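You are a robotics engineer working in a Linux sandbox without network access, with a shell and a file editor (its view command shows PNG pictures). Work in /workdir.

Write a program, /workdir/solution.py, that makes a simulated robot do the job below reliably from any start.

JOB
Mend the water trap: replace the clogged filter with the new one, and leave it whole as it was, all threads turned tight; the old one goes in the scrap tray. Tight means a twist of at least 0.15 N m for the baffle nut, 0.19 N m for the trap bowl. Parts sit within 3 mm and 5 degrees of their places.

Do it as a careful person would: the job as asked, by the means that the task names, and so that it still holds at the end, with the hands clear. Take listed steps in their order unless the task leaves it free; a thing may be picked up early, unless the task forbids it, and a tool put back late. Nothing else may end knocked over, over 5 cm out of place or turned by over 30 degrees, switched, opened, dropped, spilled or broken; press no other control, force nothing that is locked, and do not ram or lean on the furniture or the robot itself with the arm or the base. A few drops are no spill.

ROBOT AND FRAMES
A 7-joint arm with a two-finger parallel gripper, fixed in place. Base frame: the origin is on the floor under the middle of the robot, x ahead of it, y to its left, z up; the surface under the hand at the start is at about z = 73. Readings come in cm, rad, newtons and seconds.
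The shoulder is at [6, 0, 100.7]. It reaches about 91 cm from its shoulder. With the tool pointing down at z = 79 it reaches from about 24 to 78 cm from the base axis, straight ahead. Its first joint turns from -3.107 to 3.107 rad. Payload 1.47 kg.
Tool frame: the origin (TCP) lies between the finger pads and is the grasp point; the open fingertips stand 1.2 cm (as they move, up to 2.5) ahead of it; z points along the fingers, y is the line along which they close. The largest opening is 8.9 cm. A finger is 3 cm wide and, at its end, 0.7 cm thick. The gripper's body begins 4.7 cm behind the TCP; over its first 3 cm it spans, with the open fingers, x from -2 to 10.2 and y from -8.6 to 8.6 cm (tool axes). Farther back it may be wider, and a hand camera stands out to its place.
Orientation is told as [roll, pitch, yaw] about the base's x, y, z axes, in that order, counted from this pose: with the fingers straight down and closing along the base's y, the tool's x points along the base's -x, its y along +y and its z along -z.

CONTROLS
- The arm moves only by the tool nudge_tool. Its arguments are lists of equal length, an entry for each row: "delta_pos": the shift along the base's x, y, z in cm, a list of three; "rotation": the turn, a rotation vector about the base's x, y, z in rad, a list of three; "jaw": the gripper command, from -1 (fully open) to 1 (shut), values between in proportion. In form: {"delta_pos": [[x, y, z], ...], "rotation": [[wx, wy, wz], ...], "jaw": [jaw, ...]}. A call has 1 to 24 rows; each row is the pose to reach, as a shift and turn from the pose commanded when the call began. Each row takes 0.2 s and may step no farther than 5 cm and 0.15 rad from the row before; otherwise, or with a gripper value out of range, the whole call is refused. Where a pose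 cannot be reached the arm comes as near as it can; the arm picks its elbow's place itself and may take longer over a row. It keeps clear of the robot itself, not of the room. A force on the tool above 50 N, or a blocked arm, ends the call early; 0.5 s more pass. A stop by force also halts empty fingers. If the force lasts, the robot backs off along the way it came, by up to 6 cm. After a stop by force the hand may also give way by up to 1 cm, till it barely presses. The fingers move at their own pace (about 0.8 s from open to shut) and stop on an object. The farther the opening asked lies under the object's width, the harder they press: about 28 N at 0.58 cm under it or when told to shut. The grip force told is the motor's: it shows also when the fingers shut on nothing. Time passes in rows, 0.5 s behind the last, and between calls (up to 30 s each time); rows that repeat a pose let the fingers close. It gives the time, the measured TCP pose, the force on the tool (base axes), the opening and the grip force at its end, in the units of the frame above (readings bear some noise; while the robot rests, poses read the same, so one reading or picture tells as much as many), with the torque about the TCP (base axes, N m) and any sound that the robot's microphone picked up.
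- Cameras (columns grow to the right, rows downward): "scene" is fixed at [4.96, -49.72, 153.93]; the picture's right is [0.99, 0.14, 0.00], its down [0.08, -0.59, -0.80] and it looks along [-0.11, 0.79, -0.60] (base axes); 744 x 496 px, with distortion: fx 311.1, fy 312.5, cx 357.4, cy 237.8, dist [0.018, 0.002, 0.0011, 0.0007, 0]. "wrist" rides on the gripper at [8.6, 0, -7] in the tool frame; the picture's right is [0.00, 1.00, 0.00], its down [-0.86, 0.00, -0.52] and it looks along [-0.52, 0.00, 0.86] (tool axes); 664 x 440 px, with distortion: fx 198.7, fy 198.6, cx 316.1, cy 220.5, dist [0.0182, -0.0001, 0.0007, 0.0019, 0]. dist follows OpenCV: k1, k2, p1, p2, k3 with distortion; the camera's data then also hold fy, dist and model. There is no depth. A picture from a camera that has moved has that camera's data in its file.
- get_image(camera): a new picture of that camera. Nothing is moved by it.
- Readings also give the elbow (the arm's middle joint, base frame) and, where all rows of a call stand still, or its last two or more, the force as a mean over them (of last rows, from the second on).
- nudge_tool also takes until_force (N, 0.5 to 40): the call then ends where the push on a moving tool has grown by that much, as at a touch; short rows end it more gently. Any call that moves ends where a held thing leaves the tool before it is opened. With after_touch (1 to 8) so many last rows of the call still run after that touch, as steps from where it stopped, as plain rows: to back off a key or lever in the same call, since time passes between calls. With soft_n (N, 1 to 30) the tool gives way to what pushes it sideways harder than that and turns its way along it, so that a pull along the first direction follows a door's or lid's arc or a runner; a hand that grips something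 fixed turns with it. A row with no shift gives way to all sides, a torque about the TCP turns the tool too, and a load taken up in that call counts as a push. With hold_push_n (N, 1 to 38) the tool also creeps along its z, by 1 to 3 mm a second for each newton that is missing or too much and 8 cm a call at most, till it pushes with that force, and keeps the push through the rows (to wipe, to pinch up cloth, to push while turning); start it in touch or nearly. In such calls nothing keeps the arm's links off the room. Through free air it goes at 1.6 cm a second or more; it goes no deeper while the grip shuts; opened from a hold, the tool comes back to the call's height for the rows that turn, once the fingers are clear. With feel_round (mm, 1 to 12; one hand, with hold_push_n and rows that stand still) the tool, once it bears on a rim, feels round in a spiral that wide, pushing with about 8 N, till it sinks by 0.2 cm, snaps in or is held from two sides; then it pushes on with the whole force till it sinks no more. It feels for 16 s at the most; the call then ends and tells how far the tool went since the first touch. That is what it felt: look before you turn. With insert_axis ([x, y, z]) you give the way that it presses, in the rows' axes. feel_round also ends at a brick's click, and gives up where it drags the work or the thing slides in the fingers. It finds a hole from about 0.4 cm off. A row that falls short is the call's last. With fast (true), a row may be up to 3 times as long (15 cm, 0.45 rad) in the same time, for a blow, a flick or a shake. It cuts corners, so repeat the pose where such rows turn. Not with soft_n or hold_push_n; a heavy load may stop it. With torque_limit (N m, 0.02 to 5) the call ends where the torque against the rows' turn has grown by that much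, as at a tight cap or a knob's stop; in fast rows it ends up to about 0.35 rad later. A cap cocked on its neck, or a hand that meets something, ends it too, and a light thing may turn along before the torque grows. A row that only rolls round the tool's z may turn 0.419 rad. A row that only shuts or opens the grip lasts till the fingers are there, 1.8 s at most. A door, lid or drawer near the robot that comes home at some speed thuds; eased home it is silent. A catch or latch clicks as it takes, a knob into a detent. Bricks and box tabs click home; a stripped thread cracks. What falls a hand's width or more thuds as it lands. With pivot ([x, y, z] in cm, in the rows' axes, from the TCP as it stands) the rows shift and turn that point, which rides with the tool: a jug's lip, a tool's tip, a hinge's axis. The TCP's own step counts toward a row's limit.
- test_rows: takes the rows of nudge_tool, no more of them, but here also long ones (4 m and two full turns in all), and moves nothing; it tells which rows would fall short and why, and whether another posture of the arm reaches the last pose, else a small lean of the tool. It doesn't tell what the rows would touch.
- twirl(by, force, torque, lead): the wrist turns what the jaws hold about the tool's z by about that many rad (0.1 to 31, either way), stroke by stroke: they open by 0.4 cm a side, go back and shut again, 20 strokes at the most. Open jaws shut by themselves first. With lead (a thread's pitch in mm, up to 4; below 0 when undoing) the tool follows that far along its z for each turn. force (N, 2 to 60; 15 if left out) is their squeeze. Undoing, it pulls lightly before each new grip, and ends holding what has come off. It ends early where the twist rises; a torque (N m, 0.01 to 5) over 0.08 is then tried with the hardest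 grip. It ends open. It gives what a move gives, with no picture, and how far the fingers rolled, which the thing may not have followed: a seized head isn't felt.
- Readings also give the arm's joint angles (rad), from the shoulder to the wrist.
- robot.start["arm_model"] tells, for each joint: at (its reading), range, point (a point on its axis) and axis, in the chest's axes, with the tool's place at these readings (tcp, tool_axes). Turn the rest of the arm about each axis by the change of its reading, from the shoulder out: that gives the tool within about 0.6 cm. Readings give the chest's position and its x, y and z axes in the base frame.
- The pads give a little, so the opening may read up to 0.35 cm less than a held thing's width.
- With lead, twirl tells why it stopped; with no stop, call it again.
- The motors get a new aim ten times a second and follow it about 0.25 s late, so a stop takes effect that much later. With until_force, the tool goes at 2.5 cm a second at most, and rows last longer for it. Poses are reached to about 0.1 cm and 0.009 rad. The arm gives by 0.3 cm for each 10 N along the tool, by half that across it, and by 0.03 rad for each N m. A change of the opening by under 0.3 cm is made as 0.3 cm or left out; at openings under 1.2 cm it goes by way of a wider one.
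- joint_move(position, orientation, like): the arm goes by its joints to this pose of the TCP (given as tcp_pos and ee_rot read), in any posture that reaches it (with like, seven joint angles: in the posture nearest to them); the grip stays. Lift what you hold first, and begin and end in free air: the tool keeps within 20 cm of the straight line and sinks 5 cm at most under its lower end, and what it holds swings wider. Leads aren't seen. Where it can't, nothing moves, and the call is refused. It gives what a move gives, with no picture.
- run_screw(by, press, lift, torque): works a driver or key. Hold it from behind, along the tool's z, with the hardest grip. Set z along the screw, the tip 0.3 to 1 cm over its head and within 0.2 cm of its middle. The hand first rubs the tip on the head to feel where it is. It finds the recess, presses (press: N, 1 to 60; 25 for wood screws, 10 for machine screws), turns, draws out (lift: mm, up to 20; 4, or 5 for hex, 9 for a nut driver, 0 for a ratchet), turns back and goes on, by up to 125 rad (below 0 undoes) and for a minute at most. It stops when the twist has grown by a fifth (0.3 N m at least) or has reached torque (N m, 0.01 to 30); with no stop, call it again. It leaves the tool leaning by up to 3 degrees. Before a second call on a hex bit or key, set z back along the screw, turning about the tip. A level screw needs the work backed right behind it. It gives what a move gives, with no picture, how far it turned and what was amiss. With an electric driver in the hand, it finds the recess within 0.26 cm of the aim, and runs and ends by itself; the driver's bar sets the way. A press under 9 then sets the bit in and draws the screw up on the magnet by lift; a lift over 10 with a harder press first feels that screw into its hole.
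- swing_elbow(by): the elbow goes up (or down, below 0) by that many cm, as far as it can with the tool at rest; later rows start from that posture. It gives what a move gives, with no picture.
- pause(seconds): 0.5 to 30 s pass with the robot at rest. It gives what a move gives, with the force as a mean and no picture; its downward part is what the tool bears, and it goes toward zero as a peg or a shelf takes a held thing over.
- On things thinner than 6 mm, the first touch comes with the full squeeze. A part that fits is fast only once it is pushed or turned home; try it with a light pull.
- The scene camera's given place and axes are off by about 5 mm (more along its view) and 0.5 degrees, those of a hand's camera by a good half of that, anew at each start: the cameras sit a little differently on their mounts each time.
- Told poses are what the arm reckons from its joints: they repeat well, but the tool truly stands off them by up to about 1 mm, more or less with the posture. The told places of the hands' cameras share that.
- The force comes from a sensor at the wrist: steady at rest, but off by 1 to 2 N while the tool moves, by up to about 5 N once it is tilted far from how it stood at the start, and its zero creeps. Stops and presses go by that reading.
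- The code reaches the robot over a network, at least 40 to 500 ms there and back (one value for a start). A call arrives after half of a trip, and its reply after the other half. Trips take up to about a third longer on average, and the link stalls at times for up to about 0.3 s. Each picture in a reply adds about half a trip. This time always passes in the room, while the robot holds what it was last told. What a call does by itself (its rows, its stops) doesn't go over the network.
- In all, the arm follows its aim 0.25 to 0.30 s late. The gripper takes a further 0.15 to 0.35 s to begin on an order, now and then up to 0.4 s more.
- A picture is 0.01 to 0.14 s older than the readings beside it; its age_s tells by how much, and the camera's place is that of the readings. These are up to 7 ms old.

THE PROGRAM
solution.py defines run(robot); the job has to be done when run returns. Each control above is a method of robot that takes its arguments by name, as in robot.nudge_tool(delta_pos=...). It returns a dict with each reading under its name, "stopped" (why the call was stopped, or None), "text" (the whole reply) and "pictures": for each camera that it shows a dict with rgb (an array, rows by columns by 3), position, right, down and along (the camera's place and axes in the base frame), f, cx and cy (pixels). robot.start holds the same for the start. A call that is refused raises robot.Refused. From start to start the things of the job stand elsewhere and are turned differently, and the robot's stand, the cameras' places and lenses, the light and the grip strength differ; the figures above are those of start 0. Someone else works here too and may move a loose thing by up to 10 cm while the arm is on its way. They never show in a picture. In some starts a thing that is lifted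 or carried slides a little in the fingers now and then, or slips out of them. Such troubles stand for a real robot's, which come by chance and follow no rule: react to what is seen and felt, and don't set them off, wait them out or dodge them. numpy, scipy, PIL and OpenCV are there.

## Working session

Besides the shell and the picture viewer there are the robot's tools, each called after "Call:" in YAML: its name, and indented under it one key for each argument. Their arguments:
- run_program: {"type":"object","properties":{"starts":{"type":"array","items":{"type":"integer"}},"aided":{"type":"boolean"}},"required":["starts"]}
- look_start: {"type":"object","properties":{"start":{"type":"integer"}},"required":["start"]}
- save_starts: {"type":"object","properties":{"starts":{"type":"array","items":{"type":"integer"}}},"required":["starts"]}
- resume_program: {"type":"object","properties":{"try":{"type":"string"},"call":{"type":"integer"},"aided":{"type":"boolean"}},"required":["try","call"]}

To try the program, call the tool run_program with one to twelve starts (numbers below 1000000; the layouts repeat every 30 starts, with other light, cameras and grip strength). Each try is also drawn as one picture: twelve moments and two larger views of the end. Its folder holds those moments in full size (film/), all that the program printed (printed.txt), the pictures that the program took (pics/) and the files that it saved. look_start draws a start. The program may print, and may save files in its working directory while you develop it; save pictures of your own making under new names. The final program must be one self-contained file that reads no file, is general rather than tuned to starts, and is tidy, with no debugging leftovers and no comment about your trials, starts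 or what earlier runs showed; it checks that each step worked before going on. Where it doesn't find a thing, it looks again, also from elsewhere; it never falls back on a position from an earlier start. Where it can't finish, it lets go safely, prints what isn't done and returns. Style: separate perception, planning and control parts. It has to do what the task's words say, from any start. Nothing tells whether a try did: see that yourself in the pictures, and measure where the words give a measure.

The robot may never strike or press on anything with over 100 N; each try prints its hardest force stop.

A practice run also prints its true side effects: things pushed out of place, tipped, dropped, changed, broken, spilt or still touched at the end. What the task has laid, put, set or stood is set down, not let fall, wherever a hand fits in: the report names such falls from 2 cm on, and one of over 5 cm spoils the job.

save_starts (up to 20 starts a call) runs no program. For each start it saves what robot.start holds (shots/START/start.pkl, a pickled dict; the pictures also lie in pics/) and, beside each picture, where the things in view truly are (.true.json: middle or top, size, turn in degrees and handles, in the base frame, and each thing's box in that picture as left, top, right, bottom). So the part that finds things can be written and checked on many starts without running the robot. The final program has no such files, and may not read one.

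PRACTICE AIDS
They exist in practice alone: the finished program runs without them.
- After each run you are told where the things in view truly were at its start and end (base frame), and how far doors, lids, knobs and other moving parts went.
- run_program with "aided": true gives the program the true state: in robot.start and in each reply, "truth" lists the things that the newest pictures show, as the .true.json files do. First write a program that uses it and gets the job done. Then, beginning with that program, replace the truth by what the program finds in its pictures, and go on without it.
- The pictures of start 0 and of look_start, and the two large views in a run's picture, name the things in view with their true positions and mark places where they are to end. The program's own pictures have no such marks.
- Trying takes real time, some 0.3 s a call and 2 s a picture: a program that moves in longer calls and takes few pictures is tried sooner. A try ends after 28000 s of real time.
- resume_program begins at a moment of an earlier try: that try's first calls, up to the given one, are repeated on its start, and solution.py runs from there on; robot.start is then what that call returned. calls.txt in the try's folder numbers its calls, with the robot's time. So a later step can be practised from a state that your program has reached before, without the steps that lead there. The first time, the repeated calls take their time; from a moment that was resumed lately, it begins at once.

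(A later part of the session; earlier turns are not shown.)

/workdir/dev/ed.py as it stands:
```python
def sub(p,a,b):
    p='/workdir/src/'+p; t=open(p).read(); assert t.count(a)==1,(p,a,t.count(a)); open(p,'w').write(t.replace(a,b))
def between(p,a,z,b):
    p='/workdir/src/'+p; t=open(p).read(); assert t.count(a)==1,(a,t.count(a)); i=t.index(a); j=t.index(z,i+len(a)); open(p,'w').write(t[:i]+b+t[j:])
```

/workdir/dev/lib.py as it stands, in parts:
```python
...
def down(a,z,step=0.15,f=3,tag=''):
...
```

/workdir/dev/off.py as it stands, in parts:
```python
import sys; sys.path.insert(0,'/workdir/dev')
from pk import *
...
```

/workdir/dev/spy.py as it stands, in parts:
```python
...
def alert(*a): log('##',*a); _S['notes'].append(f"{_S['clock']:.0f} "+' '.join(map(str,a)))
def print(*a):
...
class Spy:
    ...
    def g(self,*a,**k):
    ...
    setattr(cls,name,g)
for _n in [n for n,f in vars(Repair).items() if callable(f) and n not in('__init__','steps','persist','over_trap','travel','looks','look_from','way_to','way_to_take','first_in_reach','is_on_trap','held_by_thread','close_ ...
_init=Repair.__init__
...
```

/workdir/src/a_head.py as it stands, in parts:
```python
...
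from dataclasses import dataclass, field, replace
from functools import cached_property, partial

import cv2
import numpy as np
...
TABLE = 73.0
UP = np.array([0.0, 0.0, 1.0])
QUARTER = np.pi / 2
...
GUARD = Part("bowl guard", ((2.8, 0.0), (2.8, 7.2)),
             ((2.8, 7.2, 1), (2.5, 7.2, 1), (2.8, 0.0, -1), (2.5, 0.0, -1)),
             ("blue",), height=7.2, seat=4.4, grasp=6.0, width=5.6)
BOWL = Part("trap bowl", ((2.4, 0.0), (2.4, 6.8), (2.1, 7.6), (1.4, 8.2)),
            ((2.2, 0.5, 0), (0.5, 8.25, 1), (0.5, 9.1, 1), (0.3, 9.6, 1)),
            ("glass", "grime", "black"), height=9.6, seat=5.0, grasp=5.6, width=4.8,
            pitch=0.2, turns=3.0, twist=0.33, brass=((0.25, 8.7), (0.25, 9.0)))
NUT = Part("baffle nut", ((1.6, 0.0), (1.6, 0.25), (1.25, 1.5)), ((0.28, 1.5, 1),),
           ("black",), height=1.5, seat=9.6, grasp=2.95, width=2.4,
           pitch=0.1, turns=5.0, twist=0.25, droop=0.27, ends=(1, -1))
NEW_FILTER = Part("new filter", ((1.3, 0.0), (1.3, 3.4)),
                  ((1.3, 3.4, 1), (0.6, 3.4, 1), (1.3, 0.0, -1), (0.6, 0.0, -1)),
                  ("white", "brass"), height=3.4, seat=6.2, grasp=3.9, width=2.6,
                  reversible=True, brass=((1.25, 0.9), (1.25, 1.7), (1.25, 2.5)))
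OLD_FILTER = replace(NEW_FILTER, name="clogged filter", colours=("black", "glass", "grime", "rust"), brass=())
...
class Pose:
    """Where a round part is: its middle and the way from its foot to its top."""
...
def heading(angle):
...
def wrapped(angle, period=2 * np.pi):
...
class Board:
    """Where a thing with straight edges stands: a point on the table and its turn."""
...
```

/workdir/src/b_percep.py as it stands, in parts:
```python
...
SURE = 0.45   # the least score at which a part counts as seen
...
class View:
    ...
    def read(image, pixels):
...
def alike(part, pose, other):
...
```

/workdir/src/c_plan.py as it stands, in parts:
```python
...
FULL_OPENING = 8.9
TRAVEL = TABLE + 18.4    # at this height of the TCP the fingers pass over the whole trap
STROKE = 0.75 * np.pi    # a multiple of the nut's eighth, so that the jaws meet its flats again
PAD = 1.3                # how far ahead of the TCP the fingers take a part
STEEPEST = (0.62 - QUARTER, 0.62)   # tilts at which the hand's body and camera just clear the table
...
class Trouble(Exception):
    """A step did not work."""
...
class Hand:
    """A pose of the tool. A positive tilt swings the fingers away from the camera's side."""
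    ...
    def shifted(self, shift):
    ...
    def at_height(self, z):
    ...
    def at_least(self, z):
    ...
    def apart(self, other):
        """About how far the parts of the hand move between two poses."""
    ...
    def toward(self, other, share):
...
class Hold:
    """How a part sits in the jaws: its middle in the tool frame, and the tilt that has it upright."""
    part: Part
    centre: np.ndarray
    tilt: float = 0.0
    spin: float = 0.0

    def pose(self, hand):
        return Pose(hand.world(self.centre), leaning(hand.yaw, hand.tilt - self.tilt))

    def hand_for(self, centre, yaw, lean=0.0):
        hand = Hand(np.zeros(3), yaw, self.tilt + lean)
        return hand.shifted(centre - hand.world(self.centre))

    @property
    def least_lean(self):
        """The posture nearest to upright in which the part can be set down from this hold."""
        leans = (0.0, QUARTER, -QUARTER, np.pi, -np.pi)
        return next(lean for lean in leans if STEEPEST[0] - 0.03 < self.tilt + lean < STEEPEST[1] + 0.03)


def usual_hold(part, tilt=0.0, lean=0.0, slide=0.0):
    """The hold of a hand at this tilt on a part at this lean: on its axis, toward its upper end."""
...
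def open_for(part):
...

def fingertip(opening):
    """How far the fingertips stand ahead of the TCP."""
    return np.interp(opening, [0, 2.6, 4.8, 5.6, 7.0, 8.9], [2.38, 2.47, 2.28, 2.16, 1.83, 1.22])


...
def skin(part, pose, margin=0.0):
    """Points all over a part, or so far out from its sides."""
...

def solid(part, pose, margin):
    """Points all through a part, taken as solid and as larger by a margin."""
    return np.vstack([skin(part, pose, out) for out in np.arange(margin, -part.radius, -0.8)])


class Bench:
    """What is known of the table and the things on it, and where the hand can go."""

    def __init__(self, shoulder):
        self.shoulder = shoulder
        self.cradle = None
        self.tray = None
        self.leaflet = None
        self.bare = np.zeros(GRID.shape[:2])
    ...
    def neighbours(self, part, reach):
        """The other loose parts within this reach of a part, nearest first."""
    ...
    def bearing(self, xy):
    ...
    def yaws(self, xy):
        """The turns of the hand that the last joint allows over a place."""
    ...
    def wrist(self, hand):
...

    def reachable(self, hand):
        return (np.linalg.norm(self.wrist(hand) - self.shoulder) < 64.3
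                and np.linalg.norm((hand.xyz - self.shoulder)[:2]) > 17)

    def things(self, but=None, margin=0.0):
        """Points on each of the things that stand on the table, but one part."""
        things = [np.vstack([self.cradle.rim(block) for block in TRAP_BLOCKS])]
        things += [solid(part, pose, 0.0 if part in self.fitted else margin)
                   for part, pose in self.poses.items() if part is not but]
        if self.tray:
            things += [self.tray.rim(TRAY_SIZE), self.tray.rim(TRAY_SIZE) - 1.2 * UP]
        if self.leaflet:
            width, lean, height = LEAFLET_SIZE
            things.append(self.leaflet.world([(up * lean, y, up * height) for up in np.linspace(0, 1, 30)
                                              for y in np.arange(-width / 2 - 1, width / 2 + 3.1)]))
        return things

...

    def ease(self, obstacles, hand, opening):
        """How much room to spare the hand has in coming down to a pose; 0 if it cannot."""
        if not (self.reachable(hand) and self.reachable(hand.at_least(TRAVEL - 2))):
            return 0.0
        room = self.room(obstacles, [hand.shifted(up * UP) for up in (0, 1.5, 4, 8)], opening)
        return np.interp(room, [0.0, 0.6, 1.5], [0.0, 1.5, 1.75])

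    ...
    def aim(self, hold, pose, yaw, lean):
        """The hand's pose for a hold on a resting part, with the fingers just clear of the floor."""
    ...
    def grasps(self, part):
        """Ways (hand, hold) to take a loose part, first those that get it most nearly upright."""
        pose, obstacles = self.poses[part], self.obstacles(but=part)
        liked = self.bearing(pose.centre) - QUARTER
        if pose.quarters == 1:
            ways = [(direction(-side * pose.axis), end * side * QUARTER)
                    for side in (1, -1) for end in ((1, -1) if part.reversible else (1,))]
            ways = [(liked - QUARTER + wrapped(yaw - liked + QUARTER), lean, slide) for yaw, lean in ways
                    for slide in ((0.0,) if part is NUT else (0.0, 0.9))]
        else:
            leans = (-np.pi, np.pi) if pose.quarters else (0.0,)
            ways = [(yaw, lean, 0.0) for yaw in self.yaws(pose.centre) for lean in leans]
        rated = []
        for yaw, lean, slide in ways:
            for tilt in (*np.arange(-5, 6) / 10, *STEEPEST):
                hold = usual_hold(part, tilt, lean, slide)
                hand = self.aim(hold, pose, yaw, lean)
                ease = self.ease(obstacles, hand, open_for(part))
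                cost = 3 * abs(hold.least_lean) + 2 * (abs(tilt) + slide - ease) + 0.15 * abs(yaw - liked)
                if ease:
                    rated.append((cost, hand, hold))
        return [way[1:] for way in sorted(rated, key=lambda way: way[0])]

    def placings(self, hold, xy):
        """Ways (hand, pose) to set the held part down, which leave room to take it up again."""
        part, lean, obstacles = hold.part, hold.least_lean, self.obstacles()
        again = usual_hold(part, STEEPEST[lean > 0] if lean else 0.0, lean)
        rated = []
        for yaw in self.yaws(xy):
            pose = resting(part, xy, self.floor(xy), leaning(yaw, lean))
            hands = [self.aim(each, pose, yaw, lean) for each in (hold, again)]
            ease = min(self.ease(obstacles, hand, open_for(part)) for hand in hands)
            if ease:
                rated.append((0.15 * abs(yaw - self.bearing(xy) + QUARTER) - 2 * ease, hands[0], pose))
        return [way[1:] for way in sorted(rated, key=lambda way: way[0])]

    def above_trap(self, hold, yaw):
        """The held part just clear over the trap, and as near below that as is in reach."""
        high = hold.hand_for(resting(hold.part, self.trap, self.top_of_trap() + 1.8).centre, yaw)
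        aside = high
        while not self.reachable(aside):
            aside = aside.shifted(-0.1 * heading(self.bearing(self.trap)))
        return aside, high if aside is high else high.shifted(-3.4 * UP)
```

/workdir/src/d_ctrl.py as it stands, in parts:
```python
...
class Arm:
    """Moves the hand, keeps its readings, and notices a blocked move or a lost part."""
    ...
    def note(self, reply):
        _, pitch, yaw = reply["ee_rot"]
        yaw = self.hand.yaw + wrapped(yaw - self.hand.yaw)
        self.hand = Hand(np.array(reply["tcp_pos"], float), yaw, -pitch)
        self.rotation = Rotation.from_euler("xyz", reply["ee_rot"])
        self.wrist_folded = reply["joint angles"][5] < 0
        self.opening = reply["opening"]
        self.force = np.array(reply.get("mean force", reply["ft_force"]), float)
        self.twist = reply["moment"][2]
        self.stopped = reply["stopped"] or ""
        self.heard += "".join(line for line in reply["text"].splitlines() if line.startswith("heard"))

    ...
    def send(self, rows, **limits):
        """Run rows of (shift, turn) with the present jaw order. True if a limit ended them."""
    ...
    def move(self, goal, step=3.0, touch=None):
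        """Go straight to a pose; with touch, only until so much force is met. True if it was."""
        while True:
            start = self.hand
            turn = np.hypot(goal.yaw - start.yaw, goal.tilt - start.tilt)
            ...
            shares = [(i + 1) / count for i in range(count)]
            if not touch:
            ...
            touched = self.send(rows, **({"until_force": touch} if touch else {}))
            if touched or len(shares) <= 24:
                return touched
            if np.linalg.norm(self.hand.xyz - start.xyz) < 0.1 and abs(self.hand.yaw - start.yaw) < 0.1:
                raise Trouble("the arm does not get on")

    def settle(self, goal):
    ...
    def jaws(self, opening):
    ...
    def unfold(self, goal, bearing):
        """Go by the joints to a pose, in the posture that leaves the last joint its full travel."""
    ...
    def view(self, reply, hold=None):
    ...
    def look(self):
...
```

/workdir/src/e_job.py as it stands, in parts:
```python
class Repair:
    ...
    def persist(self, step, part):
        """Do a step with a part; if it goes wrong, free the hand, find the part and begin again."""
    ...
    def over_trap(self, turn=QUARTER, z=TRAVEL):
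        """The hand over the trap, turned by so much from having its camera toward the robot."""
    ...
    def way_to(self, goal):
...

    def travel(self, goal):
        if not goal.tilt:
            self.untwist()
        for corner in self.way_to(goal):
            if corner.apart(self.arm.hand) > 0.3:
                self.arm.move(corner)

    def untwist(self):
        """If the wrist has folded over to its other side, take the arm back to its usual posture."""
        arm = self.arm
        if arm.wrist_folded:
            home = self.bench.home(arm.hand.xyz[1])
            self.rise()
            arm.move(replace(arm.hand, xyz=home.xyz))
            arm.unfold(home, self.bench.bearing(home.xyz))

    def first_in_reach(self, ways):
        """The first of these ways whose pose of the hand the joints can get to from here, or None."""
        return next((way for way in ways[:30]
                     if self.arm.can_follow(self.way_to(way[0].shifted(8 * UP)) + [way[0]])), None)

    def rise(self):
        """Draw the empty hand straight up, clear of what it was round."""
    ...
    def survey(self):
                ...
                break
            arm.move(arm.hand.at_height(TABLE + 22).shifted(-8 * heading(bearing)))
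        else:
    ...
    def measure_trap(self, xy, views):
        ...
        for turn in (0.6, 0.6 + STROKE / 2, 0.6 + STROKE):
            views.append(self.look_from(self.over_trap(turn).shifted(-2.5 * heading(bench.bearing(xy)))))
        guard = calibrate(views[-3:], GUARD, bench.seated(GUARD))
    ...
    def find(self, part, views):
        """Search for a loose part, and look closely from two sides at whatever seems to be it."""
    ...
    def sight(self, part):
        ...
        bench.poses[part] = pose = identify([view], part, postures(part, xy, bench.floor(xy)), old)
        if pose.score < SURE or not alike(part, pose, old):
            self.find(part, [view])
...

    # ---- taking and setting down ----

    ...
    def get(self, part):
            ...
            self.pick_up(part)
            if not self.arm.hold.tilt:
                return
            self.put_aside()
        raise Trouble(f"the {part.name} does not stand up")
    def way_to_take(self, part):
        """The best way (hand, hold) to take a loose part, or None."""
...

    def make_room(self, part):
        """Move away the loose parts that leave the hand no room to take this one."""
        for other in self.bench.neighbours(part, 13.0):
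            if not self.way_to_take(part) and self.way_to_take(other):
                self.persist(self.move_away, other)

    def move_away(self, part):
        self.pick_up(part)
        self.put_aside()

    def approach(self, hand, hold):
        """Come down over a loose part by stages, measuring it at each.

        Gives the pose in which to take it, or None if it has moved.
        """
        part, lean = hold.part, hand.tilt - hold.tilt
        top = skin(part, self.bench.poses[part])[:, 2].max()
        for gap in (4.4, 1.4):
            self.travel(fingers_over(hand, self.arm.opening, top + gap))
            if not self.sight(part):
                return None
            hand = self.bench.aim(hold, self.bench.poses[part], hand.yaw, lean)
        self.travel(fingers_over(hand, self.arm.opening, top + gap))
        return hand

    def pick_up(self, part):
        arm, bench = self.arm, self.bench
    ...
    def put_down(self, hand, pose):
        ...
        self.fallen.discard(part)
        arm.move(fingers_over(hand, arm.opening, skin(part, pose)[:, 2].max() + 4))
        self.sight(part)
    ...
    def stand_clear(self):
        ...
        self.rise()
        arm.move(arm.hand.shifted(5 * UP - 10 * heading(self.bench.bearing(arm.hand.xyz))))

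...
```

```bash
cd /workdir; cat > /tmp/p.py <<'EOF'
import sys; sys.path.insert(0,'/workdir/dev')
from ed import *
sub('a_head.py','from functools import cached_property, partial\n','from functools import cached_property, partial\nfrom itertools import pairwise\n')
sub('c_plan.py','''PAD = 1.3 ''','''REACH = 64.3             # from the shoulder to the wrist, with the elbow still a little bent
PAD = 1.3 ''')
between('c_plan.py','    def reachable(self, hand):','    def things','''    def stretch(self, hand):
        return np.linalg.norm(self.wrist(hand) - self.shoulder)

    def out(self, hand):
        """How far the hand is from the robot, measured level."""
        return np.linalg.norm((hand.xyz - self.shoulder)[:2])

    def drawn_in(self, hand, by):
        return hand.shifted(-by * heading(self.bearing(hand.xyz)))

    def reachable(self, hand):
        return self.stretch(hand) < REACH and self.out(hand) > 17

''')
between('c_plan.py','    def ease(self','    # ---- taking and setting down','''    def ease(self, obstacles, hand, openings):
        """How much room to spare the hand has in coming down to a pose at these openings; 0 if none."""
        if not (self.reachable(hand) and self.reachable(hand.at_least(TRAVEL - 2))):
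            return 0.0
        hands = [hand.shifted(up * UP) for up in (0, 1.5, 4, 8)]
        room = min(self.room(obstacles, hands, opening) for opening in openings)
        return np.interp(room, [0.0, 0.6, 1.5], [0.0, 1.5, 1.75])

    def way(self, start, goal, opening, hold):
        """The corners of a clear way between two poses: up as far as needed, across, and down.

        Where that would overstretch the arm, the way leads round nearer to the robot.
        """
        if goal.apart(start.at_height(goal.xyz[2])) < 1:
            return [goal]
        obstacles, rated = self.obstacles(), []
        for out in (np.inf, 60, 50):
            for z in np.arange(min(start.xyz[2], goal.xyz[2]), TABLE + 36, 0.4):
                first, last = start.at_least(z), goal.at_least(z)
                inner = [self.drawn_in(hand, max(self.out(hand) - out, 0)) for hand in (first, last)]
                across = [one.toward(other, share) for one, other in pairwise([first, *inner, last])
                          for share in np.linspace(0, 1, 2 + int(one.apart(other)))]
                if self.room(obstacles, across, opening, hold) > 1.6:
                    rated.append((max(map(self.stretch, across)), first, *inner, last, goal))
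                    break
            if rated and rated[-1][0] < max(REACH, self.stretch(start), self.stretch(goal)) + 0.05:
                break
        if not rated:
            raise Trouble("there is no clear way across the table")
        return list(best_first(rated)[0])

    def lookout(self, xy, z, turn=0.4):
        """A pose at about this height from which the camera has a place in full view."""
        hand = Hand(np.array([xy[0], xy[1], z]), self.bearing(xy) - turn)
        if self.out(hand) < 30:
            return self.drawn_in(hand, -10)
        obstacles = self.obstacles()
        for _ in range(40):
            if self.reachable(hand) and self.room(obstacles, [hand], FULL_OPENING) > 2:
                break
            hand = self.drawn_in(hand, 1)
        return hand

''')
sub('c_plan.py','''class Bench:''','''def best_first(rated):
    """Order ways (cost, ...) by their cost, and leave the cost out."""
    return [way[1:] for way in sorted(rated, key=lambda way: way[0])]


class Bench:''')
sub('c_plan.py','''            ways = [(yaw, lean, 0.0) for yaw in self.yaws(pose.centre) for lean in leans]
''','''            ways = [(yaw, lean) for yaw in self.yaws(pose.centre) for lean in leans]
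        slides = (0.0,) if part is NUT or (part in (GUARD, BOWL) and pose.quarters != 1) else (0.0, 1.0)
''')
sub('c_plan.py','''            ways = [(liked - QUARTER + wrapped(yaw - liked + QUARTER), lean, slide) for yaw, lean in ways
                    for slide in ((0.0,) if part is NUT else (0.0, 0.9))]
''','''            ways = [(liked - QUARTER + wrapped(yaw - liked + QUARTER), lean) for yaw, lean in ways]
''')
between('c_plan.py','''        for yaw, lean, slide in ways:''','    def placings','''        for (yaw, lean), slide, tilt in product(ways, slides, (*np.arange(-5, 6) / 10, *STEEPEST)):
            hold = usual_hold(part, tilt, lean, slide)
            hand = self.aim(hold, pose, yaw, lean)
            ease = self.ease(obstacles, hand, (open_for(part), part.width))
            cost = 3 * abs(hold.least_lean) + 2 * (abs(tilt) + slide - ease) + 0.15 * abs(yaw - liked)
            if ease:
                rated.append((cost, hand, hold))
        return best_first(rated)

    def drags(self, part):
        """Ways (hand, shift) to draw a loose part out of a tight place, with shut fingers on its top."""
        pose, obstacles = self.poses[part], self.obstacles(but=part)
        spine, z = skin(part, pose, -part.radius), top_of(part, pose) + fingertip(0.0)
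        rated = []
        for yaw, side in product(self.yaws(pose.centre), (1, -1)):
            way = side * heading(yaw)
            lead = -1.0 if pose.quarters == 1 else 0.3   # a part that rolls falls behind the fingers
            hand = Hand(pose.centre + lead * way, yaw).at_height(z)
            gain = sum(obstacles.query(spine + step * way)[0].min() for step in (0.5, 1.0, 2.0, 3.0))
            if all(self.ease(obstacles, hand.shifted(step * way), (0.0,)) for step in (0, 2, 4)):
                rated.append((-gain, hand, 4 * way))
        return best_first(rated)

''')
sub('a_head.py','import pairwise','import pairwise, product')
sub('c_plan.py','''ease = min(self.ease(obstacles, hand, open_for(part)) for hand in hands)''','''ease = min(self.ease(obstacles, hand, (open_for(part), part.width)) for hand in hands)''')
sub('c_plan.py','''hands[0], pose))
        return [way[1:] for way in sorted(rated, key=lambda way: way[0])]
''','''hands[0], pose))
        return best_first(rated)
''')
sub('c_plan.py','''            aside = aside.shifted(-0.1 * heading(self.bearing(self.trap)))
''','''            aside = self.drawn_in(aside, 0.1)
''')
sub('c_plan.py','''def solid(part''','''def top_of(part, pose):
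    return skin(part, pose)[:, 2].max()


def solid(part''')
sub('e_job.py','top = skin(part, self.bench.poses[part])[:, 2].max()','top = top_of(part, self.bench.poses[part])')
sub('e_job.py','skin(part, pose)[:, 2].max() + 4','top_of(part, pose) + 4')
sub('e_job.py','''self.over_trap(turn).shifted(-2.5 * heading(bench.bearing(xy)))''','''bench.drawn_in(self.over_trap(turn), 2.5)''')
sub('e_job.py','''arm.move(arm.hand.shifted(5 * UP - 10 * heading(self.bench.bearing(arm.hand.xyz))))''','''arm.move(self.bench.drawn_in(arm.hand, 10).shifted(5 * UP))''')
sub('e_job.py','''arm.move(arm.hand.at_height(TABLE + 22).shifted(-8 * heading(bearing)))''','''arm.move(bench.drawn_in(arm.hand, 8).at_height(TABLE + 22))''')

sub('d_ctrl.py','''        self.wrist_folded = reply["joint angles"][5] < 0
''','''        self.folded_over = reply["joint angles"][3] < 0.3 or reply["joint angles"][5] < 0
''')
sub('d_ctrl.py','''            if touched or len(shares) <= 24:
                return touched
            if np.linalg.norm(self.hand.xyz - start.xyz) < 0.1 and abs(self.hand.yaw - start.yaw) < 0.1:
                raise Trouble("the arm does not get on")
''','''            if touched or len(shares) <= 24 or self.hand.apart(start.toward(goal, shares[23])) > 2:
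                return touched

    def gets_to(self, goal):
        """Go straight to a pose. False if the joints fall well short of it."""
        if goal.apart(self.hand) > 0.3:
            self.move(goal)
        return goal.apart(self.hand) < 3
''')
between('e_job.py','    def travel(self, goal):','    def first_in_reach','''    def travel(self, goal):
        """Go to a pose by a clear way; where the arm falls short, plan anew from there."""
        for attempt in range(3):
            if attempt or not goal.tilt:
                self.untwist()
            if all(map(self.arm.gets_to, self.way_to(goal))):
                return
        raise Trouble("the arm cannot get there")

    def untwist(self):
        """If the elbow or the wrist has folded over, take the arm back to its usual posture."""
        arm = self.arm
        if arm.folded_over:
            home = self.bench.home(arm.hand.xyz[1])
            self.rise()
            arm.move(replace(arm.hand, xyz=home.xyz))
            arm.unfold(home, self.bench.bearing(home.xyz))

''')
sub('e_job.py','''        if pose.score < SURE or not alike(part, pose, old):''','''        if pose.score < 0.5 * SURE or not alike(part, pose, old):''')
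between('e_job.py','    def make_room(self, part):','    def move_away','''    def make_room(self, part):
        """If the hand has no room to take a part, move its neighbours away, or else draw it out."""
        for other in self.bench.neighbours(part, 13.0):
            if not self.way_to_take(part) and self.way_to_take(other):
                self.persist(self.move_away, other)
        for _ in range(3):
            if self.way_to_take(part):
                return
            self.draw_out(part)

    def draw_out(self, part):
        """Press the shut fingertips lightly on a part, and roll or slide it out of its corner."""
        arm = self.arm
        arm.jaws(0.0)
        way = self.first_in_reach(self.bench.drags(part))
        if not way:
            raise Trouble(f"the {part.name} is out of the hand's reach")
        hand, shift = way
        self.travel(hand.shifted(3 * UP))
        if arm.move(hand.shifted(-0.6 * UP), step=0.15, touch=2):
            arm.send([(share * shift, np.zeros(3)) for share in np.linspace(0, 1, 16)], hold_push_n=4)
        self.rise()
        arm.jaws(open_for(part))
        self.find(part, [arm.look()])

''')
EOF
python3 /tmp/p.py; sed -i "s/'first_in_reach','is_on_trap'/'first_in_reach','untwist','is_on_trap'/" dev/spy.py; cat >> dev/spy.py <<'EOF'
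_unf=Arm.unfold
def _u(self,*a):
    if _S['clock']>5: alert('unfold',_S['tag'][-1:])
    return _unf(self,*a)
Arm.unfold=_u
EOF
python3 dev/build.py dev/spy.py dev/drop.py; python3 -c "import solution"; cat > /tmp/t.py <<'EOF'
exec(open('/workdir/dev/off.py').read())
import time
b=Bench(np.array([6,0,100.7])); b.cradle=Board(np.array([69.,20]),0); b.tray=Board(np.array([52.5,23]),2.4); b.leaflet=Board(np.array([71.5,-13.5]),0.12)
b.poses={NEW_FILTER:Pose(np.array([82.2,17.2,74.7])),GUARD:Pose(np.array([59.5,9,76.6]))}
t=time.time(); g=b.grasps(NEW_FILTER); print(time.time()-t,len(g)); 
for h,o in g[:5]: print(h,o.centre,b.stretch(h))
s=g[0][0].at_height(91.4)
for goal in (b.lookout(np.array([82.2,17.2]),TRAVEL,0.9),Hand(np.array([50.7,-3.5,86.7]),-2.1,-0.5)):
    t=time.time(); w=b.way(s,goal,4.2,None); print(time.time()-t)
    for h in w: print('  ',h.xyz,round(h.yaw,2),round(h.tilt,2),round(b.stretch(h),1))
# cases at the tray
b.cradle=Board(np.array([64.,20]),0); b.leaflet=None
for tray,part,pose in ((Board(np.array([46.,20]),1.52),OLD_FILTER,Pose(np.array([51.32,16.32,74.7]))),(Board(np.array([45.,20]),1.44),OLD_FILTER,Pose(np.array([50.7,19.65,74.3]),np.array([.08,1,0]))),(Board(np.array([46.,20]),1.6),BOWL,Pose(np.array([52.0,22.65,75.4]),np.array([-.02,1,0]))),(Board(np.array([46.,20]),1.57),NUT,Pose(np.array([51.7,21,73.75])))):
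    b.tray=tray; b.poses={part:pose}; t=time.time(); g=b.grasps(part); d=b.drags(part); print(part.name,time.time()-t,len(g),len(d))
    for h,o in g[:2]: print('  g',h,o.centre)
    for h,o in d[:2]: print('  d',h,o)
EOF
python3 /tmp/t.py
```

```text
0.2279345989227295 10
Hand(xyz=array([81.67, 17.53, 76.74]), yaw=np.float64(-3.7049894757840764), tilt=np.float64(-0.5)) [-0.43  0.    2.09] 62.751103952948306
Hand(xyz=array([81.63, 17.7 , 76.66]), yaw=np.float64(-0.7204764548737728), tilt=0.62) [0.52 0.   2.03] 63.20865368882495
Hand(xyz=array([81.63, 17.45, 76.74]), yaw=np.float64(-3.547909843104587), tilt=np.float64(-0.5)) [-0.43  0.    2.09] 61.51788296258484
Hand(xyz=array([81.67, 17.53, 77.74]), yaw=np.float64(-3.7049894757840764), tilt=np.float64(-0.5)) [-0.91  0.    2.97] 62.690541815179074
Hand(xyz=array([81.63, 17.7 , 77.66]), yaw=np.float64(-0.7204764548737728), tilt=0.62) [1.1  0.   2.85] 63.130233241552524
0.14420723915100098
   [81.67 17.53 93.  ] -3.7 -0.5 63.7
   [64.45 13.54 93.  ] -3.7 -0.5 46.6
   [64.53 13.21 93.  ] -0.68 0.0 55.1
   [73.42 15.22 93.  ] -0.68 0.0 63.8
   [73.42 15.22 91.4 ] -0.68 0.0 63.4
0.5207443237304688
   [81.67 17.53 93.1 ] -3.7 -0.5 63.7
   [64.45 13.54 93.1 ] -3.7 -0.5 46.6
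   [50.7 -3.5 93.1] -2.1 -0.5 36.0
   [50.7 -3.5 93.1] -2.1 -0.5 36.0
   [50.7 -3.5 86.7] -2.1 -0.5 34.2
clogged filter 0.9272451400756836 301 72
  g Hand(xyz=array([51.32, 16.32, 76.9 ]), yaw=np.float64(-0.125589558667145), tilt=np.float64(0.0)) [-0.   0.   2.2]
  g Hand(xyz=array([51.7 , 16.27, 77.84]), yaw=np.float64(-0.125589558667145), tilt=np.float64(-0.3)) [-0.56  0.    3.12]
  d Hand(xyz=array([51.62, 16.28, 78.78]), yaw=np.float64(-0.125589558667145), tilt=0.0) [ 3.97 -0.5   0.  ]
  d Hand(xyz=array([51.62, 16.28, 78.78]), yaw=np.float64(-3.2671822122569383), tilt=0.0) [ 3.97 -0.5  -0.  ]
clogged filter 0.2400660514831543 0 72
  d Hand(xyz=array([49.7 , 19.71, 77.98]), yaw=np.float64(-0.05706944330366032), tilt=0.0) [ 3.99 -0.23  0.  ]
  d Hand(xyz=array([49.7 , 19.71, 77.98]), yaw=np.float64(-3.1986620968934534), tilt=0.0) [ 3.99 -0.23 -0.  ]
trap bowl 0.17764711380004883 51 72
  g Hand(xyz=array([51.99, 22.91, 76.46]), yaw=np.float64(-1.5507989928217456), tilt=0.62) [0.41 0.   1.01]
  g Hand(xyz=array([51.99, 23.21, 76.16]), yaw=np.float64(-4.692391646411539), tilt=-0.9507963267948966) [-0.29  0.    0.89]
  d Hand(xyz=array([51.01, 22.51, 80.18]), yaw=np.float64(0.14338288091101548), tilt=0.0) [3.96 0.57 0.  ]
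  d Hand(xyz=array([51.01, 22.51, 80.18]), yaw=np.float64(-2.998209772678777), tilt=0.0) [ 3.96  0.57 -0.  ]
baffle nut 0.5206959247589111 6 44
  g Hand(xyz=array([51.7 , 21.  , 75.95]), yaw=np.float64(-0.040497556142697566), tilt=np.float64(0.0)) [-0.   0.   2.2]
  g Hand(xyz=array([51.7 , 21.  , 75.95]), yaw=np.float64(-3.1820902097324906), tilt=np.float64(0.0)) [-0.   0.   2.2]
  d Hand(xyz=array([52.  , 20.99, 76.88]), yaw=np.float64(-0.040497556142697566), tilt=0.0) [ 4.   -0.16  0.  ]
  d Hand(xyz=array([52.  , 21.03, 76.88]), yaw=np.float64(0.11658207653679209), tilt=0.0) [3.97 0.47 0.  ]
```

```bash
cd /workdir; cat > /tmp/p.py <<'EOF'
import sys; sys.path.insert(0,'/workdir/dev')
from ed import *
sub('c_plan.py','''def fingertip(opening):''','''def sweep(part):
    """Openings that between them cover all that the jaws would pinch together with a part."""
    return open_for(part), part.width, part.width - 1.6


def fingertip(opening):''')
sub('c_plan.py','''ease = self.ease(obstacles, hand, (open_for(part), part.width))
''','''ease = self.ease(obstacles, hand, sweep(part))
''')
sub('c_plan.py','''hand, (open_for(part), part.width)) for hand''','''hand, sweep(part)) for hand''')
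sub('c_plan.py','[0.0, 0.6, 1.5], [0.0, 1.5, 1.75]','[0.3, 0.8, 1.5], [0.0, 1.5, 1.75]')
sub('c_plan.py','''        slides = (0.0,) if part is NUT or (part in (GUARD, BOWL) and pose.quarters != 1) else (0.0, 1.0)
''','''        slides = (0.0,) if part is NUT else (0.0, 0.9 if pose.quarters == 1 else 1.2)
''')
sub('c_plan.py','''    @property
    def least_lean(self):''','''    @property
    def is_usual(self):
        """Whether the part is upright in a straight hand, and as deep in the jaws as it should be."""
        return not self.tilt and self.centre[2] < usual_hold(self.part).centre[2] + 0.7

    @property
    def least_lean(self):''')
sub('e_job.py','''            if not self.arm.hold.tilt:
                return
''','''            if self.arm.hold.is_usual:
                return
''')
EOF
python3 /tmp/p.py; python3 /tmp/t.py | tail -20; python3 dev/build.py dev/spy.py dev/drop.py; python3 -c "import solution"
```

```text
0.4630870819091797
   [81.67 17.53 93.1 ] -3.7 -0.5 63.7
   [64.45 13.54 93.1 ] -3.7 -0.5 46.6
   [50.7 -3.5 93.1] -2.1 -0.5 36.0
   [50.7 -3.5 93.1] -2.1 -0.5 36.0
   [50.7 -3.5 86.7] -2.1 -0.5 34.2
clogged filter 1.0793054103851318 197 72
  g Hand(xyz=array([51.7 , 16.27, 78.04]), yaw=np.float64(-0.125589558667145), tilt=np.float64(-0.3)) [-0.62  0.    3.31]
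  g Hand(xyz=array([51.82, 16.26, 78.  ]), yaw=np.float64(-0.125589558667145), tilt=np.float64(-0.4)) [-0.82  0.    3.23]
  d Hand(xyz=array([51.62, 16.28, 78.78]), yaw=np.float64(-0.125589558667145), tilt=0.0) [ 3.97 -0.5   0.  ]
  d Hand(xyz=array([51.62, 16.28, 78.78]), yaw=np.float64(-3.2671822122569383), tilt=0.0) [ 3.97 -0.5  -0.  ]
clogged filter 0.22193336486816406 0 72
  d Hand(xyz=array([49.7 , 19.71, 77.98]), yaw=np.float64(-0.05706944330366032), tilt=0.0) [ 3.99 -0.23  0.  ]
  d Hand(xyz=array([49.7 , 19.71, 77.98]), yaw=np.float64(-3.1986620968934534), tilt=0.0) [ 3.99 -0.23 -0.  ]
trap bowl 0.17687249183654785 0 72
  d Hand(xyz=array([51.01, 22.51, 80.18]), yaw=np.float64(0.14338288091101548), tilt=0.0) [3.96 0.57 0.  ]
  d Hand(xyz=array([51.01, 22.51, 80.18]), yaw=np.float64(-2.998209772678777), tilt=0.0) [ 3.96  0.57 -0.  ]
baffle nut 0.5737709999084473 0 38
  d Hand(xyz=array([52.  , 20.99, 76.88]), yaw=np.float64(-0.040497556142697566), tilt=0.0) [ 4.   -0.16  0.  ]
  d Hand(xyz=array([52.  , 21.03, 76.88]), yaw=np.float64(0.11658207653679209), tilt=0.0) [3.97 0.47 0.  ]
```

Call:
run_program:
  starts: [71,72,75,97,73,76,78,80,81,83]
  aided: true

```text
start 71: the program ran to its end; ended at 1139 s after 667 calls; force stops 0; side effects: none; picture: runs/031_start71/film.png
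truly, at the start (base frame, cm): new filter middle [55.0, 21.6, 74.7], turned -73.0 degrees; baffle nut middle [64.0, 20.0, 83.3], turned -90.0 degrees; trap bowl middle [64.0, 20.0, 82.8], turned -90.0 degrees; bowl guard middle [64.0, 20.0, 81.0], turned -90.0 degrees; clogged filter middle [64.0, 20.0, 80.9], turned -90.0 degrees; scrap tray top [46.2, 20.0, 73.4], turned -90.0 degrees
truly, at the end (base frame, cm): new filter middle [63.9, 20.0, 80.9], turned -68.0 degrees; baffle nut middle [64.0, 20.0, 83.3], turned 138.0 degrees; trap bowl middle [64.0, 20.0, 82.8], turned -90.0 degrees; bowl guard middle [64.0, 20.0, 81.0], turned -89.0 degrees; clogged filter middle [46.6, 20.1, 75.1], turned -161.0 degrees; scrap tray top [46.2, 20.0, 73.4], turned -90.0 degrees; scrap tray middle [46.2, 20.0, 74.1], turned -90.0 degrees
61 slide bowl guard [ 0.04  0.08 -0.21] tilt 0 tcp [57.45, 6.96, 92.97]
380 slide clogged filter [  5.23  -2.44 -11.5 ] tilt 90 tcp [50.45, 20.2, 87.95]
380 DROP clogged filter at [50.45, 20.2, 87.95] None
382 trouble: the clogged filter slipped out of the fingers
497 slide clogged filter [  3.27   5.21 -10.26] tilt 90 tcp [51.64, -8.22, 85.55]
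497 trouble: the clogged filter slipped out of the fingers
499 MOVED clogged filter [59.0, -3.3, 74.3] -> [59.0, -2.8, 74.2] tilt 90 tcp [51.65, -8.23, 85.56] ['recover.cloggedfilter']
619 ['lower_onto_trap.newfilter'] stopped in row 4: it sank and bears again, or is held from two sides; the commanded pose is now the measured one ['the tool went since the first touch: [-0.14, -0.08, -0.01]']
640 DROP baffle nut at [64.15, 20.08, 87.76] None
END done: check the scrap tray 1138.5 calls 667 cpu 66

start 72: the program ran to its end; ended at 1192 s after 688 calls; force stops 0; side effects: none; picture: runs/031_start72/film.png
truly, at the start (base frame, cm): new filter middle [76.5, 23.5, 74.7], turned 177.0 degrees; baffle nut middle [69.0, 20.0, 83.3], turned -90.0 degrees; trap bowl middle [69.0, 20.0, 82.8], turned -90.0 degrees; bowl guard middle [69.0, 20.0, 81.0], turned -90.0 degrees; scrap tray top [51.2, 20.0, 73.4], turned -90.0 degrees
truly, at the end (base frame, cm): 
360 slide baffle nut [ 1.73 -2.89 -9.7 ] tilt 161 tcp [46.49, 5.49, 86.03]
360 DROP baffle nut at [46.49, 5.49, 86.03] None
361 slide baffle nut [ 0.02 -0.52 -0.49] tilt 180 tcp [46.5, 5.49, 86.02]
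362 trouble: the baffle nut slipped out of the fingers
401 slide clogged filter [  3.38  -5.94 -11.09] tilt 180 tcp [54.97, 20.1, 87.98]
401 DROP clogged filter at [54.97, 20.1, 87.98] None
404 trouble: the clogged filter slipped out of the fingers
525 ['lower_onto_trap.newfilter'] stopped in row 4: it sank and bears again, or is held from two sides; the commanded pose is now the measured one ['the tool went since the first touch: [-0.18, -0.05, 0.0]']
538 MOVED new filter [36.4, 16.0, 84.7] -> [68.9, 20.0, 80.9] tilt 0 tcp [43.54, 4.03, 81.65] ['sight.bafflenut']
END done: check the scrap tray 1192.3 calls 688 cpu 64

start 75: the program ran to its end; ended at 607 s after 311 calls; force stops 0; side effects: trap clogged was dropped, not set down; picture: runs/031_start75/film.png
truly, at the start (base frame, cm): new filter middle [54.7, 16.9, 74.7], turned -97.0 degrees; baffle nut middle [64.0, 20.0, 83.3], turned -90.0 degrees; trap bowl middle [64.0, 20.0, 82.8], turned -90.0 degrees; bowl guard middle [64.0, 20.0, 81.0], turned -90.0 degrees; scrap tray top [46.2, 20.0, 73.4], turned -90.0 degrees; scrap tray middle [46.2, 20.0, 74.1], turned -90.0 degrees
truly, at the end (base frame, cm): new filter middle [54.8, 16.7, 74.7], turned -95.0 degrees; baffle nut middle [58.0, 33.6, 73.7], turned -34.0 degrees; trap bowl middle [41.9, 70.6, 75.4], turned 120.0 degrees; bowl guard middle [64.1, 5.5, 76.6], turned -93.0 degrees; clogged filter middle [53.9, 19.2, 74.7], turned -58.0 degrees; scrap tray top [46.2, 20.0, 73.4], turned -90.0 degrees; scrap tray middle [46.2, 20.0, 74.1], turned -90.0 degrees; water trap leaflet middle [82.2, -3.9, 86.3], turned -90.0 degrees
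190 slide trap bowl [-14.36   8.37 -14.32] tilt 90 tcp [55.52, 32.01, 90.6]
190 DROP trap bowl at [55.52, 32.01, 90.6] None
192 slide trap bowl [-20.81   1.22  -0.07] tilt 90 tcp [55.53, 32.01, 90.63]
193 slide trap bowl [-4.08  0.16 -0.  ] tilt 90 tcp [55.53, 32.01, 90.63]
193 trouble: the trap bowl slipped out of the fingers
194 MOVED trap bowl [42.2, 70.1, 75.4] -> [41.9, 70.6, 75.4] tilt 90 tcp [55.53, 32.01, 90.63] ['recover.trapbowl']
424 slide clogged filter [  3.13  -1.26 -11.06] tilt 0 tcp [50.5, 20.24, 87.96]
424 DROP clogged filter at [50.5, 20.24, 87.96] None
426 trouble: the clogged filter slipped out of the fingers
END stopped: giving up on the clogged filter 606.9 calls 311 cpu 60

start 97: the program ran to its end; ended at 1180 s after 614 calls; force stops 0; side effects: none; picture: runs/031_start97/film.png
truly, at the start (base frame, cm): new filter middle [82.2, 17.2, 74.7], turned -49.0 degrees; baffle nut middle [69.0, 20.0, 83.3], turned -90.0 degrees; trap bowl middle [69.0, 20.0, 82.8], turned -90.0 degrees; bowl guard middle [69.0, 20.0, 81.0], turned -90.0 degrees; clogged filter middle [69.0, 20.0, 80.9], turned -90.0 degrees; scrap tray top [52.7, 23.1, 73.4], turned -43.0 degrees
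truly, at the end (base frame, cm): new filter middle [69.0, 20.1, 80.9], turned 85.0 degrees; baffle nut middle [69.0, 20.0, 83.3], turned -44.0 degrees; trap bowl middle [69.0, 20.0, 82.8], turned -2.0 degrees; bowl guard middle [69.0, 20.0, 81.0], turned -89.0 degrees; clogged filter middle [52.6, 23.1, 75.1], turned -131.0 degrees; scrap tray top [52.7, 23.1, 73.4], turned -43.0 degrees; scrap tray middle [52.7, 23.1, 74.1], turned -43.0 degrees
525 slide baffle nut [ -9.14   2.19 -11.9 ] tilt 180 tcp [68.89, 19.97, 87.8]
525 DROP baffle nut at [68.89, 19.97, 87.8] None
528 trouble: the baffle nut slipped out of the fingers
594 MOVED baffle nut [51.0, -3.0, 74.8] -> [51.0, -2.9, 74.3] tilt 103 tcp [50.92, -5.33, 75.67] ['put_down']
633 MOVED baffle nut [51.0, -2.9, 74.1] -> [51.0, -2.8, 73.7] tilt 0 tcp [50.91, -4.64, 75.76] ['put_down']
885 slide trap bowl [-21.77 -13.18 -15.09] tilt 90 tcp [68.9, 19.95, 91.48]
885 DROP trap bowl at [68.9, 19.95, 91.48] None
887 slide trap bowl [-1.1   0.4   0.01] tilt 90 tcp [68.9, 20.03, 91.5]
888 trouble: the trap bowl slipped out of the fingers
END done: check the scrap tray 1179.9 calls 614 cpu 63

start 73: the program ran to its end; ended at 26 s after 19 calls; force stops 0; side effects: none; picture: runs/031_start73/film.png
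truly, at the start (base frame, cm): new filter middle [80.2, 4.2, 74.7], turned -10.0 degrees; baffle nut middle [69.0, 5.0, 83.3], turned -90.0 degrees; trap bowl middle [69.0, 5.0, 82.8], turned -90.0 degrees; bowl guard middle [69.0, 5.0, 81.0], turned -90.0 degrees; scrap tray top [51.2, 5.0, 73.4], turned -90.0 degrees; scrap tray middle [51.2, 5.0, 74.1], turned -90.0 degrees
truly, at the end (base frame, cm): new filter middle [80.2, 4.2, 74.7], turned -10.0 degrees; baffle nut middle [69.0, 5.0, 83.3], turned -90.0 degrees; trap bowl middle [69.0, 5.0, 82.8], turned -90.0 degrees; bowl guard middle [69.0, 5.0, 81.0], turned -90.0 degrees; scrap tray top [51.2, 5.0, 73.4], turned -90.0 degrees; water trap leaflet middle [82.2, -23.0, 86.3], turned -108.0 degrees; scrap tray middle [51.2, 5.0, 74.1], turned -90.0 degrees
11 ['measure_trap'] None ['out of reach, approached as far as the arm can: row 12 (row 12: the arm is stretched; short by 1.8 cm and 0.035 rad)']
12 ['measure_trap'] None ['out of reach, approached as far as the arm can: row 1 (row 1: the arm is stretched; short by 1.8 cm and 0.035 rad)']
13 ['measure_trap'] None ['out of reach, approached as far as the arm can: row 1 (row 1: the arm is stretched; short by 1.8 cm and 0.035 rad)']
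15 ['measure_trap'] None ['out of reach, approached as far as the arm can: row 1 (row 1: the arm is stretched; short by 1.7 cm and 0.035 rad)']
16 ['measure_trap'] None ['out of reach, approached as far as the arm can: row 1 (row 1: the arm is stretched; short by 1.1 cm and 0.0 rad)']
17 ['measure_trap'] None ['out of reach, approached as far as the arm can: row 1 (row 1: the arm is stretched; short by 0.9 cm and 0.0 rad)']
18 ['measure_trap'] None ['out of reach, approached as far as the arm can: row 2 (row 2: the arm is stretched; short by 0.3 cm and 0.052 rad)']
19 ['measure_trap'] None ['out of reach, approached as far as the arm can: row 1 (row 1: the arm is stretched; short by 0.7 cm and 0.0 rad)']
20 ['measure_trap'] None ['out of reach, approached as far as the arm can: row 1 (row 1: the arm is stretched; short by 0.3 cm and 0.0 rad)']
END stopped: the arm cannot get there. Not d 26.1 calls 19 cpu 4

start 76: the program ran to its end; ended at 982 s after 583 calls; force stops 0; side effects: none; picture: runs/031_start76/film.png
truly, at the start (base frame, cm): new filter middle [58.2, 23.9, 74.7], turned -86.0 degrees; baffle nut middle [69.0, 20.0, 83.3], turned -90.0 degrees; trap bowl middle [69.0, 20.0, 82.8], turned -90.0 degrees; bowl guard middle [69.0, 20.0, 81.0], turned -90.0 degrees; clogged filter middle [69.0, 20.0, 80.9], turned -90.0 degrees; scrap tray top [51.2, 20.0, 73.4], turned -90.0 degrees; scrap tray middle [51.2, 20.0, 74.1], turned -90.0 degrees
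truly, at the end (base frame, cm): new filter middle [69.1, 20.0, 80.9], turned -156.0 degrees; baffle nut middle [69.0, 20.0, 83.3], turned 136.0 degrees; trap bowl middle [69.0, 20.0, 82.8], turned -95.0 degrees; bowl guard middle [69.0, 20.0, 81.0], turned -90.0 degrees; clogged filter middle [51.1, 20.0, 75.1], turned -44.0 degrees; scrap tray top [51.2, 20.0, 73.4], turned -90.0 degrees; scrap tray middle [51.2, 20.0, 74.1], turned -90.0 degrees
421 slide baffle nut [-15.44  12.71 -11.34] tilt 103 tcp [68.92, 19.94, 87.82]
421 DROP baffle nut at [68.92, 19.94, 87.82] None
423 trouble: the baffle nut slipped out of the fingers
459 unfold ['put_aside']
459 trouble: it found no way there; nothing moved
470 MOVED baffle nut [37.0, 16.0, 74.0] -> [36.9, 16.0, 73.7] tilt 0 tcp [36.28, 17.39, 76.22] ['put_down']
492 slide baffle nut [ 0.27 -0.   -0.2 ] tilt 0 tcp [68.89, 20.0, 86.25]
689 slide trap bowl [-20.5  -14.83 -15.32] tilt 90 tcp [68.89, 19.94, 91.48]
689 DROP trap bowl at [68.89, 19.94, 91.48] None
END done: check the scrap tray 981.8 calls 582 cpu 47

start 78: the program ran to its end; ended at 276 s after 158 calls; force stops 0; side effects: none; picture: runs/031_start78/film.png
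truly, at the start (base frame, cm): new filter middle [59.3, 30.6, 74.7], turned -4.0 degrees; baffle nut middle [69.0, 30.0, 83.3], turned -90.0 degrees; trap bowl middle [69.0, 30.0, 82.8], turned -90.0 degrees; bowl guard middle [69.0, 30.0, 81.0], turned -90.0 degrees; clogged filter middle [69.0, 30.0, 80.9], turned -90.0 degrees; scrap tray top [51.2, 30.0, 73.4], turned -90.0 degrees
truly, at the end (base frame, cm): new filter middle [59.3, 30.6, 74.7], turned -4.0 degrees; baffle nut middle [69.0, 30.0, 83.3], turned -90.0 degrees; trap bowl middle [69.0, 30.0, 82.8], turned -90.0 degrees; bowl guard middle [69.0, 30.0, 81.0], turned -90.0 degrees; clogged filter middle [69.0, 30.0, 80.9], turned -90.0 degrees; scrap tray top [51.2, 30.0, 73.4], turned -90.0 degrees; scrap tray middle [51.2, 30.0, 74.1], turned -90.0 degrees; water trap leaflet middle [81.3, 1.1, 86.3], turned -76.0 degrees
77 trouble: the bowl guard does not come off
125 trouble: the bowl guard does not come off
173 trouble: the bowl guard does not come off
222 trouble: the bowl guard does not come off
269 trouble: the bowl guard does not come off
269 stopped: giving up on the bowl guard. Not done: take off the bowl guard; take off the trap bowl; take off the baffle nut; put the clogged filter in the scrap tray; fit the new filter; fit the baffle nut; fit the trap bowl; fit the bowl guard; check the scr
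END stopped: giving up on the bowl guard. No 275.8 calls 158 cpu 8

start 80: the program ran to its end; ended at 1087 s after 608 calls; force stops 0; side effects: none; picture: runs/031_start80/film.png
truly, at the start (base frame, cm): new filter middle [60.5, 19.7, 74.7], turned -98.0 degrees; baffle nut middle [69.0, 15.0, 83.3], turned -90.0 degrees; trap bowl middle [69.0, 15.0, 82.8], turned -90.0 degrees; bowl guard middle [69.0, 15.0, 81.0], turned -90.0 degrees; scrap tray top [51.2, 15.0, 73.4], turned -90.0 degrees
truly, at the end (base frame, cm): baffle nut middle [69.0, 15.0, 83.3], turned -4.0 degrees; trap bowl middle [69.0, 15.0, 82.8], turned -37.0 degrees; bowl guard middle [69.0, 15.0, 81.0], turned -24.0 degrees; clogged filter middle [50.9, 14.9, 75.1], turned -32.0 degrees; scrap tray top [50.9, 15.0, 73.4], turned -88.0 degrees; scrap tray middle [50.9, 15.0, 74.1], turned -88.0 degrees
173 slide trap bowl [ -2.18  -9.99 -13.98] tilt 90 tcp [45.95, 0.54, 90.16]
173 DROP trap bowl at [45.95, 0.54, 90.16] None
176 slide trap bowl [-1.33 -3.72 -0.04] tilt 90 tcp [45.99, 0.59, 90.19]
176 trouble: the trap bowl slipped out of the fingers
431 trouble: the new filter slipped out of the fingers
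554 slide baffle nut [-17.01 -18.07 -11.77] tilt 0 tcp [69.11, 14.99, 87.8]
554 DROP baffle nut at [69.11, 14.99, 87.8] None
557 trouble: the baffle nut slipped out of the fingers
END done: check the scrap tray 1086.5 calls 608 cpu 55

start 81: the program ran to its end; ended at 864 s after 469 calls; force stops 0; side effects: trap clogged was dropped, not set down; picture: runs/031_start81/film.png
truly, at the start (base frame, cm): new filter middle [54.2, 21.5, 74.7], turned 107.0 degrees; baffle nut middle [64.0, 25.0, 83.3], turned -90.0 degrees; trap bowl middle [64.0, 25.0, 82.8], turned -90.0 degrees; bowl guard middle [64.0, 25.0, 81.0], turned -90.0 degrees; clogged filter middle [64.0, 25.0, 80.9], turned -90.0 degrees; scrap tray top [46.2, 25.0, 73.4], turned -90.0 degrees
truly, at the end (base frame, cm): new filter middle [54.2, 21.2, 74.7], turned 106.0 degrees; baffle nut middle [49.0, 7.9, 73.7], turned -57.0 degrees; trap bowl middle [55.5, 36.9, 77.8], turned -131.0 degrees; bowl guard middle [35.5, 13.9, 76.6], turned -32.0 degrees; clogged filter middle [54.6, 21.9, 77.6], turned 8.0 degrees; scrap tray top [46.2, 25.0, 73.4], turned -90.0 degrees; scrap tray middle [46.2, 25.0, 74.1], turned -90.0 degrees
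363 slide clogged filter [ 3.5  -4.25 -8.26] tilt 89 tcp [50.41, 25.61, 88.03]
363 DROP clogged filter at [50.41, 25.61, 88.03] None
366 trouble: the clogged filter slipped out of the fingers
439 trouble: the new filter is nowhere to be seen
521 trouble: the clogged filter is nowhere to be seen
678 trouble: the clogged filter is nowhere to be seen
860 trouble: the clogged filter is nowhere to be seen
860 stopped: giving up on the clogged filter. Not done: put the clogged filter in the scrap tray; fit the new filter; fit the baffle nut; fit the trap bowl; fit the bowl guard; check the scrap tray
END stopped: giving up on the clogged filter 864.1 calls 469 cpu 78

start 83: the program ran to its end; ended at 1205 s after 591 calls; force stops 0; side effects: none; picture: runs/031_start83/film.png
truly, at the start (base frame, cm): new filter middle [59.9, 17.1, 74.7], turned -175.0 degrees; baffle nut middle [69.0, 20.0, 83.3], turned -90.0 degrees; trap bowl middle [69.0, 20.0, 82.8], turned -90.0 degrees; bowl guard middle [69.0, 20.0, 81.0], turned -90.0 degrees; scrap tray top [51.2, 20.0, 73.4], turned -90.0 degrees
truly, at the end (base frame, cm): new filter middle [69.1, 20.1, 80.9], turned 149.0 degrees; baffle nut middle [69.0, 20.0, 83.3], turned -107.0 degrees; trap bowl middle [69.0, 20.0, 82.8], turned -84.0 degrees; bowl guard middle [69.0, 20.0, 81.0], turned -89.0 degrees; clogged filter middle [51.5, 20.0, 75.1], turned -43.0 degrees; scrap tray top [51.2, 20.0, 73.4], turned -90.0 degrees; scrap tray middle [51.2, 20.0, 74.1], turned -90.0 degrees
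528 slide baffle nut [ -6.65 -12.61 -11.36] tilt 103 tcp [69.11, 20.02, 87.87]
528 DROP baffle nut at [69.11, 20.02, 87.87] None
530 trouble: the baffle nut slipped out of the fingers
587 MOVED baffle nut [53.1, 4.9, 74.1] -> [53.1, 4.6, 73.7] tilt 0 tcp [53.19, 3.35, 75.92] ['put_down']
864 slide trap bowl [-14.14   9.5  -15.38] tilt 90 tcp [69.05, 20.02, 91.46]
864 DROP trap bowl at [69.05, 20.02, 91.46] None
867 trouble: the trap bowl slipped out of the fingers
END done: check the scrap tray 1204.8 calls 591 cpu 50
```

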